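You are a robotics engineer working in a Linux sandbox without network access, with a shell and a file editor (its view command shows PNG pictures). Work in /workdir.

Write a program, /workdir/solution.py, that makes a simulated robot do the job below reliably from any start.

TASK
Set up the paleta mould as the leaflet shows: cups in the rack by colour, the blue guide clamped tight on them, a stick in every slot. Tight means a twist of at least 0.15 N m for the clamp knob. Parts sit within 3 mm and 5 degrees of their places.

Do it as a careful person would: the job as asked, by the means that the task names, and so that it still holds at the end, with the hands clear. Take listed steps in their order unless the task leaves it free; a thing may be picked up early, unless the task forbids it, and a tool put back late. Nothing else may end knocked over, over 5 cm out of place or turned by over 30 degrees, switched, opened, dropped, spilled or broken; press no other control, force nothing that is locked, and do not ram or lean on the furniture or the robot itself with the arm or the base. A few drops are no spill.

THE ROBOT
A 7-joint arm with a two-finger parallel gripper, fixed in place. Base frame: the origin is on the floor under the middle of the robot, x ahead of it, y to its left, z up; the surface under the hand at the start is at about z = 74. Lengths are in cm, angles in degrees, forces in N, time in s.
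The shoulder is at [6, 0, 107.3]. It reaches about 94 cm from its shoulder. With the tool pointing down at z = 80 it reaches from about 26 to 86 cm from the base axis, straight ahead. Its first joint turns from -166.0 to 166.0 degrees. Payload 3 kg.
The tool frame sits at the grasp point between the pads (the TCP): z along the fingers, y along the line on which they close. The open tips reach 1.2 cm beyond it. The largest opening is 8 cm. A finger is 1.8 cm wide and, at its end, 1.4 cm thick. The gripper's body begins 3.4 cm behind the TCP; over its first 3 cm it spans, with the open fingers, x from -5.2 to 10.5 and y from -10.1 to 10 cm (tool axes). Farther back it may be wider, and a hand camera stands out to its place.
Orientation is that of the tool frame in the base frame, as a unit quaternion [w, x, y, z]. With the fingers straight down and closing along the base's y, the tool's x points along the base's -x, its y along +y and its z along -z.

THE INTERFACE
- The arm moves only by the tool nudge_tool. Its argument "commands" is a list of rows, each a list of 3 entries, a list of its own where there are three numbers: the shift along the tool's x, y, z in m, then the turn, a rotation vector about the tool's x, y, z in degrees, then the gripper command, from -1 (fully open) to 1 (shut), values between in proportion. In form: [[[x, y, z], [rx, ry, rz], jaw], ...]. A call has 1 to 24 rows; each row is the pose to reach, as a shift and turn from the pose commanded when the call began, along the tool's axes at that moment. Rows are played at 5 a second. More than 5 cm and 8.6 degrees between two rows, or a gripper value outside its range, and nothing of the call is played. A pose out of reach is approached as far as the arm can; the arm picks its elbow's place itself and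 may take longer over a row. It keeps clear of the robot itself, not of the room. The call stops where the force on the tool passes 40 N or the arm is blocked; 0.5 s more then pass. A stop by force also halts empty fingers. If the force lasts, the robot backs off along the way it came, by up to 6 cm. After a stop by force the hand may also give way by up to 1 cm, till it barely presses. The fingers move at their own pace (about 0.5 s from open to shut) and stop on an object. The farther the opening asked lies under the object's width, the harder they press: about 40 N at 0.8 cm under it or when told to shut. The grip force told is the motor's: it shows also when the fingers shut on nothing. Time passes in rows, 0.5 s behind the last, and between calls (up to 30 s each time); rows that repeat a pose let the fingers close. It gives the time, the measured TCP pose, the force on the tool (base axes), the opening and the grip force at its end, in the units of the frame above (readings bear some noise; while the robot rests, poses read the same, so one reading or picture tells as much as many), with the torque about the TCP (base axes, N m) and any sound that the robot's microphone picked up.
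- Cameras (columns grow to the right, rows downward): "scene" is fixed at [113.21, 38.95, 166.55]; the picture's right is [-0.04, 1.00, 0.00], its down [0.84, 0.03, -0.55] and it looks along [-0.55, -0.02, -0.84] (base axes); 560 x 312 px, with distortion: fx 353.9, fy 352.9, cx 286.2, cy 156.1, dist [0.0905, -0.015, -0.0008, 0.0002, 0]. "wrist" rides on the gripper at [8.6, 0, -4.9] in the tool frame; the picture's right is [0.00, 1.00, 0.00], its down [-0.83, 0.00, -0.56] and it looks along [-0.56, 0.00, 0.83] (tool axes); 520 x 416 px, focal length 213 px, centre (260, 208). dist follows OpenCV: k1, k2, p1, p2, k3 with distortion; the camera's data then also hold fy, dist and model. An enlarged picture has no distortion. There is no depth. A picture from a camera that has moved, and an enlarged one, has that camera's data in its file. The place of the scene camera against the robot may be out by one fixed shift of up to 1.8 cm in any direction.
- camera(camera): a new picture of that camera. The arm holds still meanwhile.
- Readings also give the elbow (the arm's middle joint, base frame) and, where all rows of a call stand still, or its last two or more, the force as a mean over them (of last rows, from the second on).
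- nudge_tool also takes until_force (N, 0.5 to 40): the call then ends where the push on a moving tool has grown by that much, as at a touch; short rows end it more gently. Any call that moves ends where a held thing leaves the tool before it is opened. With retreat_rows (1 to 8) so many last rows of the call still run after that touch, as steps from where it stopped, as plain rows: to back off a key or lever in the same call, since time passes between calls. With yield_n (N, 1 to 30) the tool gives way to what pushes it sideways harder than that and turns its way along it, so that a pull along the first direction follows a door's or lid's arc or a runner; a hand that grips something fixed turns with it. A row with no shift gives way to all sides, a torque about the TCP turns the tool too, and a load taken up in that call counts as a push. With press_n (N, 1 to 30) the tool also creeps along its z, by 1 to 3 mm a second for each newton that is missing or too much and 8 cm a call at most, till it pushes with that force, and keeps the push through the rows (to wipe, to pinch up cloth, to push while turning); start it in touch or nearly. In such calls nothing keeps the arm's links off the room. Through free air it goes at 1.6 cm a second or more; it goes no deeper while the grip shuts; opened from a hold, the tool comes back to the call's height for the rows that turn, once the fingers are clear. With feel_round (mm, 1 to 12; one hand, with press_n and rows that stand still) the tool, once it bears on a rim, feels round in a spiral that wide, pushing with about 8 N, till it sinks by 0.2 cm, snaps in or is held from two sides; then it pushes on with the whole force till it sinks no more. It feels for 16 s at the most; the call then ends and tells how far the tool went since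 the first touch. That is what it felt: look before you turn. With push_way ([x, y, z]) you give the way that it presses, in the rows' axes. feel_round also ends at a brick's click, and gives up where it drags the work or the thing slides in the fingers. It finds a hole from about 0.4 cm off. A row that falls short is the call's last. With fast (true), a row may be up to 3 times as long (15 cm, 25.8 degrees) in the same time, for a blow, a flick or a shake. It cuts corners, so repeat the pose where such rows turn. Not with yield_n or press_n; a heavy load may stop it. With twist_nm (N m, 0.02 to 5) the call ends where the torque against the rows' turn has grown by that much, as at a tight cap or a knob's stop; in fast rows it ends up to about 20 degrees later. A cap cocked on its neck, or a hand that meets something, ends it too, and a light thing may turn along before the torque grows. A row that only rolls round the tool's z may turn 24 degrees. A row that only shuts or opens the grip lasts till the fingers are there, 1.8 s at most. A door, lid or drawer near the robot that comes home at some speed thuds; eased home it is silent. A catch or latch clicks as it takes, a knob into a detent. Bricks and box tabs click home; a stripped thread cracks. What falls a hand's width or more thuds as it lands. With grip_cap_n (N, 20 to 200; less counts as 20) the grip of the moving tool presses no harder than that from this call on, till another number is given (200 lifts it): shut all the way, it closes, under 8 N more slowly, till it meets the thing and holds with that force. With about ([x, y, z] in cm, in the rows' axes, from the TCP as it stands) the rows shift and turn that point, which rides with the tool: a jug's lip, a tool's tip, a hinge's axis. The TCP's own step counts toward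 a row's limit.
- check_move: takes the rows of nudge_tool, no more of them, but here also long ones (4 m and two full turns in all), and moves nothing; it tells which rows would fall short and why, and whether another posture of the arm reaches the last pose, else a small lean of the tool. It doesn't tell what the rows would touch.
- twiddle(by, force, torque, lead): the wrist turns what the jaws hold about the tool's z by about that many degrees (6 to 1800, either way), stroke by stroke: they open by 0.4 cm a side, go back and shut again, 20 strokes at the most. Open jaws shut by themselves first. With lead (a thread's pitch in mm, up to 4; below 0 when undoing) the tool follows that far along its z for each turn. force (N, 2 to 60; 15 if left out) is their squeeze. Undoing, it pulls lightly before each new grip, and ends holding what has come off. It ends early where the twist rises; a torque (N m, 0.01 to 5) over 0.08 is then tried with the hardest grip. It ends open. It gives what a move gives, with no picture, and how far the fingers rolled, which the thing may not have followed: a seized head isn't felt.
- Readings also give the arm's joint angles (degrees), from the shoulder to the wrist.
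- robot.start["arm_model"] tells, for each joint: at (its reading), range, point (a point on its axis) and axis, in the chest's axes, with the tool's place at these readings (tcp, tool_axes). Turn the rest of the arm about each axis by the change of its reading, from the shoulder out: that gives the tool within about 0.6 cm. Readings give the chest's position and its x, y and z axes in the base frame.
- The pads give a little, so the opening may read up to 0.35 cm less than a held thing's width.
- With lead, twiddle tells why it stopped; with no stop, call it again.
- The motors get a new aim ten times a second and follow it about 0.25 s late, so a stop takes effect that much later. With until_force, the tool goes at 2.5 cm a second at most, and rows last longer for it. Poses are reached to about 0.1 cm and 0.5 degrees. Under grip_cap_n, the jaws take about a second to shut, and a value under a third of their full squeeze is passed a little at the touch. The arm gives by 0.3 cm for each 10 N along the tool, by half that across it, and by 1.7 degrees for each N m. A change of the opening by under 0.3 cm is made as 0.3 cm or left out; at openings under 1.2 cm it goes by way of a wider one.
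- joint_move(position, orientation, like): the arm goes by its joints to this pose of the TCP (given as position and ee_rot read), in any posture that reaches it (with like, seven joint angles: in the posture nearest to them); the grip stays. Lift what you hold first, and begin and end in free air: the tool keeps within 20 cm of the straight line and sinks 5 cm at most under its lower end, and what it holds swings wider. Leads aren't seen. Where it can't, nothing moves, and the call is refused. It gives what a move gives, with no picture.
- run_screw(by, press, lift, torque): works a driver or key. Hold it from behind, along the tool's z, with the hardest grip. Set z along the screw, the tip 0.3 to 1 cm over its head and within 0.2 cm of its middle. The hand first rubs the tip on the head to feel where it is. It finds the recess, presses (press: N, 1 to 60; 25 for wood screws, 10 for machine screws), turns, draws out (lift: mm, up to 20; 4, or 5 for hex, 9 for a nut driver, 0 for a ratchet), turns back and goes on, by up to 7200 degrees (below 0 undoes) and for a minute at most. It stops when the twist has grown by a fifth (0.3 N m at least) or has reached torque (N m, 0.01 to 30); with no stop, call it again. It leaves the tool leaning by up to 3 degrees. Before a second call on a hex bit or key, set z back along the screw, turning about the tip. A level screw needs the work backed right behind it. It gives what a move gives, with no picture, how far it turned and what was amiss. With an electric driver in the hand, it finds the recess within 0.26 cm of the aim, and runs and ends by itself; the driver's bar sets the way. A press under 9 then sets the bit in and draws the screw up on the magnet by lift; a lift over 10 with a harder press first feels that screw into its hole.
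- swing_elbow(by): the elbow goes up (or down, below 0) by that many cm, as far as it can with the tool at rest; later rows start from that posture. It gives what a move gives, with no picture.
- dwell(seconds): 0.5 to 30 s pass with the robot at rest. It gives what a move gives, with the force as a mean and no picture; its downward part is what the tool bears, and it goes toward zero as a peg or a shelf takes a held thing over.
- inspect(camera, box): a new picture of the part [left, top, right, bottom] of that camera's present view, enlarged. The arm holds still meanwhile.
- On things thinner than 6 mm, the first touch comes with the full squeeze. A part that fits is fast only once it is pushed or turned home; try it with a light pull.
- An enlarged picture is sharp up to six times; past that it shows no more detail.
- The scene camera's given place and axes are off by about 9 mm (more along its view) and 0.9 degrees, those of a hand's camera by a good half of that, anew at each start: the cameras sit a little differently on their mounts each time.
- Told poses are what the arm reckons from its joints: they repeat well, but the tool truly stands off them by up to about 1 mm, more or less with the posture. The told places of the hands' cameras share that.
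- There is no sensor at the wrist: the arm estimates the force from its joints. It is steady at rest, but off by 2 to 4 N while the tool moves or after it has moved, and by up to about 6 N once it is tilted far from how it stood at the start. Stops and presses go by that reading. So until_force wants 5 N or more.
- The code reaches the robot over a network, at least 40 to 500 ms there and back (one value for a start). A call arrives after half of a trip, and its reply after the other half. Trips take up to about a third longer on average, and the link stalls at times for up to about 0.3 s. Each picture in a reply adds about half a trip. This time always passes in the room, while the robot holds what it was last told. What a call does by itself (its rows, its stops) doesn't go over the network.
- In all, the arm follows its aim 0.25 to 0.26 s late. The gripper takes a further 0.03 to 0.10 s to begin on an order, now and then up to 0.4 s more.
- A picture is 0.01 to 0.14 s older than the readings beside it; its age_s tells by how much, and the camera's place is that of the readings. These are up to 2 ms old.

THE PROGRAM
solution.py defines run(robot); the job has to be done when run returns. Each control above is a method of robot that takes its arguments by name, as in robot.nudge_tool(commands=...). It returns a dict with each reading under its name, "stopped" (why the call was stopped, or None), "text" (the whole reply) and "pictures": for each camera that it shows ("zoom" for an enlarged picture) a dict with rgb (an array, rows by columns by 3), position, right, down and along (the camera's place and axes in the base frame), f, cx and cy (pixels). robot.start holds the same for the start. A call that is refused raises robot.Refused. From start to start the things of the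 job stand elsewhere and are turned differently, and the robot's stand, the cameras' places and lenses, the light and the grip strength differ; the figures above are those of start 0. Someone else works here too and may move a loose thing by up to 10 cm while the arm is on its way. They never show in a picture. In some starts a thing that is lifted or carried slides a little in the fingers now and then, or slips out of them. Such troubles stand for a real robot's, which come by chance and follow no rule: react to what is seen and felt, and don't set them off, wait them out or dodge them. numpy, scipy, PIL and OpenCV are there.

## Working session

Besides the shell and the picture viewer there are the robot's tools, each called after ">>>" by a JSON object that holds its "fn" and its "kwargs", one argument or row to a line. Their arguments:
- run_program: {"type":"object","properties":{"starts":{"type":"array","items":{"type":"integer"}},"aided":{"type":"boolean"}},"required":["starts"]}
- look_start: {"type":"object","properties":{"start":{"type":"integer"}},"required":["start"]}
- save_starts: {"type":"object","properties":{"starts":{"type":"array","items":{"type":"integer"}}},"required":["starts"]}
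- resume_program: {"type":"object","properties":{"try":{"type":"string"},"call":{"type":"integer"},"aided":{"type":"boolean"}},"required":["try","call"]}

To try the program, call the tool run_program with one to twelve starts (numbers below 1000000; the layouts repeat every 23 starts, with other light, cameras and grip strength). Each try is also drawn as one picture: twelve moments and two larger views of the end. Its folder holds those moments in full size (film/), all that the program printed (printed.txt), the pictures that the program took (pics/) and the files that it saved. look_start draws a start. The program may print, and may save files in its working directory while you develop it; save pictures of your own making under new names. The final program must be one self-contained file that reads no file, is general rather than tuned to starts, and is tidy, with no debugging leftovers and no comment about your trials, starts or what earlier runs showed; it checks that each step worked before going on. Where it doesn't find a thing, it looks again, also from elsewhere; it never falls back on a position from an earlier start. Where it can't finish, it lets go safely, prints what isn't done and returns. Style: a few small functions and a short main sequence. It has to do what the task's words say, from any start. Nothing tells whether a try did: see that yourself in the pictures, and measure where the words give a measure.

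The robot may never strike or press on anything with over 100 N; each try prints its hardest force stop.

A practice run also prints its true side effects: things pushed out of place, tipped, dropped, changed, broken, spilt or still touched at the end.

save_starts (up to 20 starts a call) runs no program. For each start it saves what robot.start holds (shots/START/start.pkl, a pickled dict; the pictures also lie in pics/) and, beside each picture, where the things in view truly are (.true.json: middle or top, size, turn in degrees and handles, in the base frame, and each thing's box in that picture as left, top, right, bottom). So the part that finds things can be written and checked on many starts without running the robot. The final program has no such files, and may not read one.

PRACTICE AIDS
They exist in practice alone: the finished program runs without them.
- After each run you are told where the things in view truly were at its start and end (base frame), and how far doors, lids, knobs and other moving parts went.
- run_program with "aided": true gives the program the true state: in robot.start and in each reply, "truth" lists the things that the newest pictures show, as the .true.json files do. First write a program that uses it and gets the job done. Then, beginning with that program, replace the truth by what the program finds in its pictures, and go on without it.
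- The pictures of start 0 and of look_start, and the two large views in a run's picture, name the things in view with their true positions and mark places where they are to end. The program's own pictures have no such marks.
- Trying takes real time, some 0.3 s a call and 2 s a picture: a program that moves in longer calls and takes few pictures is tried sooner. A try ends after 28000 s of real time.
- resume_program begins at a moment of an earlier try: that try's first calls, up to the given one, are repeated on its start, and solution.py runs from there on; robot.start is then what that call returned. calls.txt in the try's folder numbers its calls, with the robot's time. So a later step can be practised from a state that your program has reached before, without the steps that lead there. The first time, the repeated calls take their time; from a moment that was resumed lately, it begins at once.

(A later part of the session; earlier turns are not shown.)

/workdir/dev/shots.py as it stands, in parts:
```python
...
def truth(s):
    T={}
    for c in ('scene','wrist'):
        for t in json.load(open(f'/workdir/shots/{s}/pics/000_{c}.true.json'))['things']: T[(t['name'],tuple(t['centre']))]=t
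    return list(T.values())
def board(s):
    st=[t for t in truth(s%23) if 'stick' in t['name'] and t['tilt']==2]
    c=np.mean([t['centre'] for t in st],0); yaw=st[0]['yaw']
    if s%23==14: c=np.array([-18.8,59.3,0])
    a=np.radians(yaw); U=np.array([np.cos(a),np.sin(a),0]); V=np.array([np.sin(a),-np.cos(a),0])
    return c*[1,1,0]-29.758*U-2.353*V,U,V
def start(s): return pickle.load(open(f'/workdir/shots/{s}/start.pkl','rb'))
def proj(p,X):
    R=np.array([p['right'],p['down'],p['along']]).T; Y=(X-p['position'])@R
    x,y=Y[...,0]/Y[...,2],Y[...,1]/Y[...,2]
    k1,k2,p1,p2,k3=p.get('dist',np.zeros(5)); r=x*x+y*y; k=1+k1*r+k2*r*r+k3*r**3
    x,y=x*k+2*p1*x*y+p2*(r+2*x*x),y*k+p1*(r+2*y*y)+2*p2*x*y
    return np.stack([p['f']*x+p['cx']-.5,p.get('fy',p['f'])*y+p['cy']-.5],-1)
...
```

View /workdir/runs/007_start1/film.png

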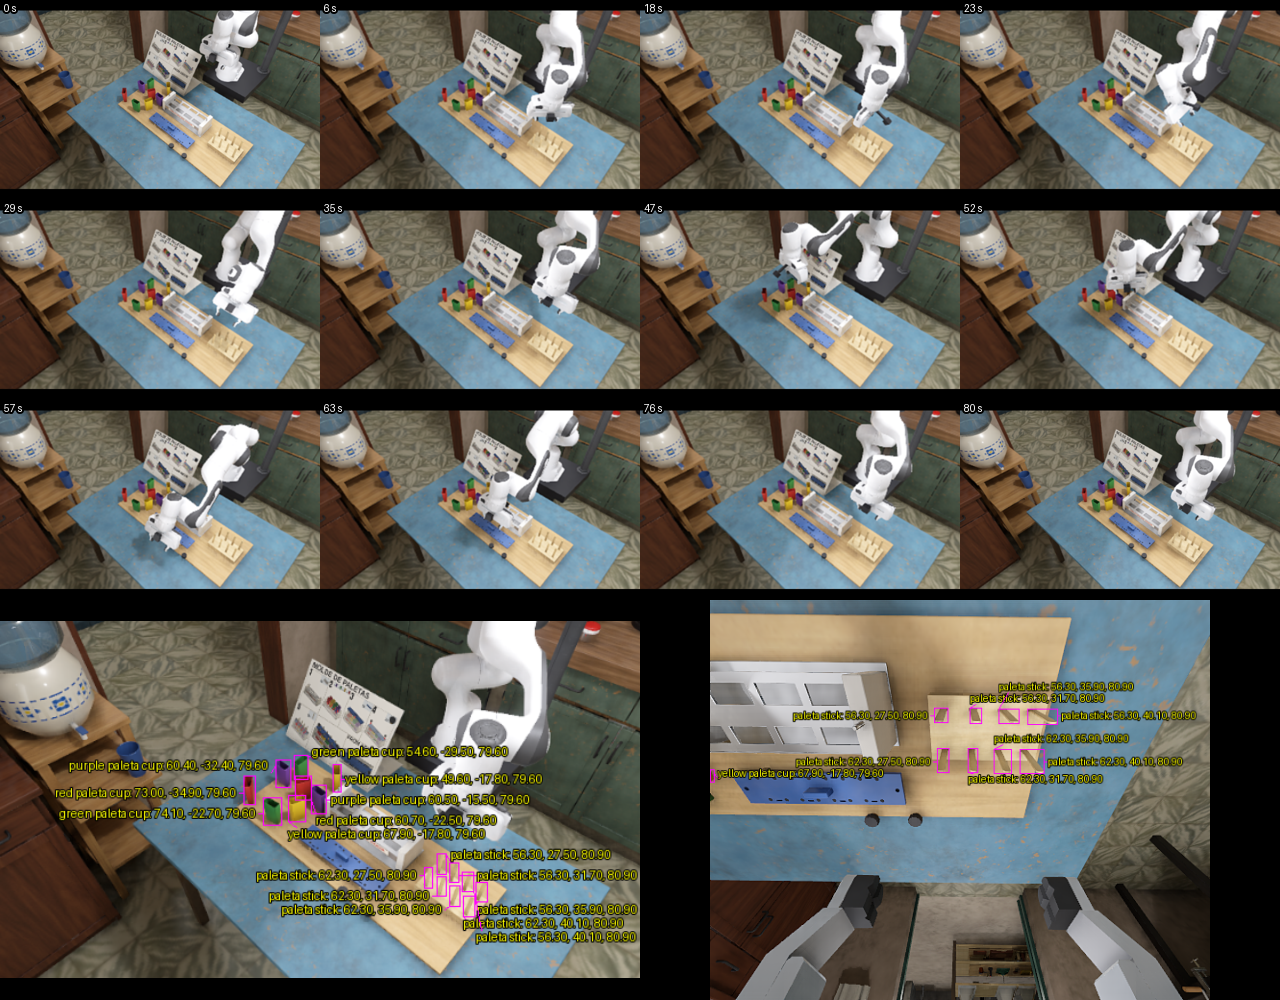

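```bash
cd /workdir/dev; cat > col.py <<'E'
from shots import *
np.set_printoptions(suppress=True,linewidth=200,precision=2)
def samp(p,Xs):
    uv=proj(p,np.array(Xs)); im=p['rgb']; R=np.array(p['along']); ok=(uv[:,0]>1)&(uv[:,0]<im.shape[1]-2)&(uv[:,1]>1)&(uv[:,1]<im.shape[0]-2)&((np.array(Xs)-p['position'])@R>0)
    if not ok.any(): return np.full(3,np.nan)
    return np.median(im[uv[ok,1].round().astype(int),uv[ok,0].round().astype(int)],0)
def hsv(c): return cv2.cvtColor(np.float32(c)[None,None]/255,cv2.COLOR_RGB2HSV)[0,0]
rows={}
for s in range(43):
    o,U,V=board(s); d=start(s)
    for cam in ('scene','wrist'):
        p=d['pictures'][cam]; B=lambda u,v,z: o+u*U+v*V+[0,0,z]
        wood=samp(p,[B(u,v,75.2) for u in range(-14,36,2) for v in (-9,9,19)]+[B(u,v,75.2) for u in range(18,36,2) for v in range(10,19)])
        tab=samp(p,[B(u,v,74) for u in range(-40,50,4) for v in (28,34,40)])
        gui=samp(p,[B(u,v,77.2) for u in range(-12,12,1) for v in (13,14,15)])
        out={'wood':wood,'table':tab,'guide':gui}
        for t in truth(s):
            if 'cup' in t['name']: out[t['name'].split()[0]]=samp(p,[np.array(t['centre'])+[0,0,z] for z in ((-1,0,1) if t['tilt']<5 else (0,))])
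        g=np.array([190,150,100])/wood
        for k,c in out.items(): rows.setdefault((cam,k),[]).append(np.r_[hsv(c),hsv(c*g)])
        if s<0: print(s,cam,wood,tab,gui)
for k,v in rows.items():
    v=np.array(v); v=v[np.isfinite(v).all(1)]; 
    if k[1]=='red': v[:,[0,3]]=(v[:,[0,3]]+180)%360-180
    print(k,len(v)); print('   raw',np.percentile(v[:,:3],[0,10,90,100],axis=0).T.tolist().__repr__()[:0],*np.percentile(v[:,:3],[0,10,90,100],axis=0).T,' | bal',*np.percentile(v[:,3:],[0,10,90,100],axis=0).T)
ims=[cv2.resize(start(s)['pictures']['wrist']['rgb'],None,fx=.5,fy=.5,interpolation=cv2.INTER_AREA) for s in range(7,42)]
cv2.imwrite('/workdir/v/a.png',np.vstack([np.hstack(ims[i:i+7]) for i in range(0,35,7)])[...,::-1])
E
python3 col.py 2>/dev/null | paste - - | sed 's/  */ /g'
```

```text
('scene', 'wood') 43	 raw [30. 32.56 37.48 38.89] [0.25 0.35 0.44 0.52] [0.64 0.69 0.88 0.98] | bal [33.33 33.33 33.33 33.33] [0.47 0.47 0.47 0.47] [0.75 0.75 0.75 0.75]
('scene', 'table') 43	 raw [164. 191.32 201.95 203.4 ] [0.11 0.2 0.33 0.35] [0.38 0.49 0.6 0.69] | bal [134.46 164.44 191.38 194.6 ] [0.1 0.13 0.22 0.23] [0.39 0.41 0.5 0.55]
('scene', 'guide') 43	 raw [ 22.76 217.5 226.14 236.84] [0.12 0.21 0.44 0.48] [0.46 0.56 0.68 0.73] | bal [ 29.39 214.25 229.48 233.73] [0.09 0.11 0.34 0.4 ] [0.43 0.46 0.55 0.64]
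('scene', 'red') 43	 raw [-169.09 0. 16.34 27.83] [0.2 0.5 0.94 1. ] [0.06 0.18 0.64 0.76] | bal [ 0. 1.75 23.1 154.3 ] [0.09 0.55 0.95 1. ] [0.06 0.18 0.58 0.72]
('scene', 'yellow') 43	 raw [ 25.71 34.51 47.3 118.12] [0.07 0.71 1. 1. ] [0.08 0.22 0.64 0.77] | bal [ 23.61 33.69 42.84 113.26] [0.12 0.76 1. 1. ] [0.09 0.21 0.58 0.64]
('scene', 'green') 43	 raw [ 31.87 76.37 144.76 180. ] [0.11 0.28 0.64 1. ] [0.02 0.11 0.57 0.63] | bal [ 32.33 65.74 125.85 154.21] [0.13 0.29 0.69 1. ] [0.02 0.11 0.48 0.62]
('scene', 'purple') 43	 raw [ 2.07 21.82 290.39 331.03] [0.05 0.33 0.72 1. ] [0.04 0.16 0.54 0.65] | bal [ 4.01 22.74 302.98 342.36] [0.1 0.32 0.72 1. ] [0.04 0.15 0.48 0.57]
('wrist', 'wood') 41	 raw [ 17.87 30. 39.47 221.89] [0.05 0.26 0.43 0.72] [0.19 0.6 0.91 0.99] | bal [33.33 33.33 33.33 33.33] [0.47 0.47 0.47 0.47] [0.75 0.75 0.75 0.75]
('wrist', 'table') 41	 raw [ 21.6 180. 201.67 220. ] [0.06 0.16 0.32 0.5 ] [0.27 0.43 0.6 0.64] | bal [ 2.88 46.62 182.92 190.76] [0.04 0.11 0.25 0.53] [0.37 0.39 0.55 1.54]
('wrist', 'guide') 41	 raw [ 6.38 218.22 222.58 225.98] [0.02 0.33 0.51 0.55] [0.21 0.5 0.71 0.99] | bal [ 25.54 35.79 222.93 347.82] [0.05 0.18 0.45 0.5 ] [0.43 0.43 0.55 1.57]
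('wrist', 'red') 41	 raw [-61.46 0. 15. 117.45] [0.03 0.09 0.84 0.96] [0.14 0.22 0.66 0.83] | bal [-51.27 3.22 28.76 111.67] [0.14 0.26 0.88 0.92] [0.15 0.23 0.65 2.04]
('wrist', 'yellow') 41	 raw [20.12 39.23 46.26 60. ] [0.04 0.81 0.91 1. ] [0.11 0.46 0.76 0.85] | bal [27.36 33.78 42.64 44.08] [0.22 0.78 0.93 1. ] [0.11 0.53 0.88 1.99]
('wrist', 'green') 39	 raw [ 15. 26.14 120.24 132. ] [0.05 0.22 0.62 0.77] [0.04 0.22 0.49 0.58] | bal [ 22.56 28.63 110.06 112.02] [0.14 0.29 0.7 0.72] [0.11 0.19 0.45 0.72]
('wrist', 'purple') 41	 raw [ 22.5 40. 305.14 358.29] [0.05 0.11 0.62 0.77] [0.13 0.25 0.51 0.62] | bal [ 0.34 30.51 326.72 353.16] [0.15 0.27 0.61 0.78] [0.16 0.23 0.46 1.71]
```

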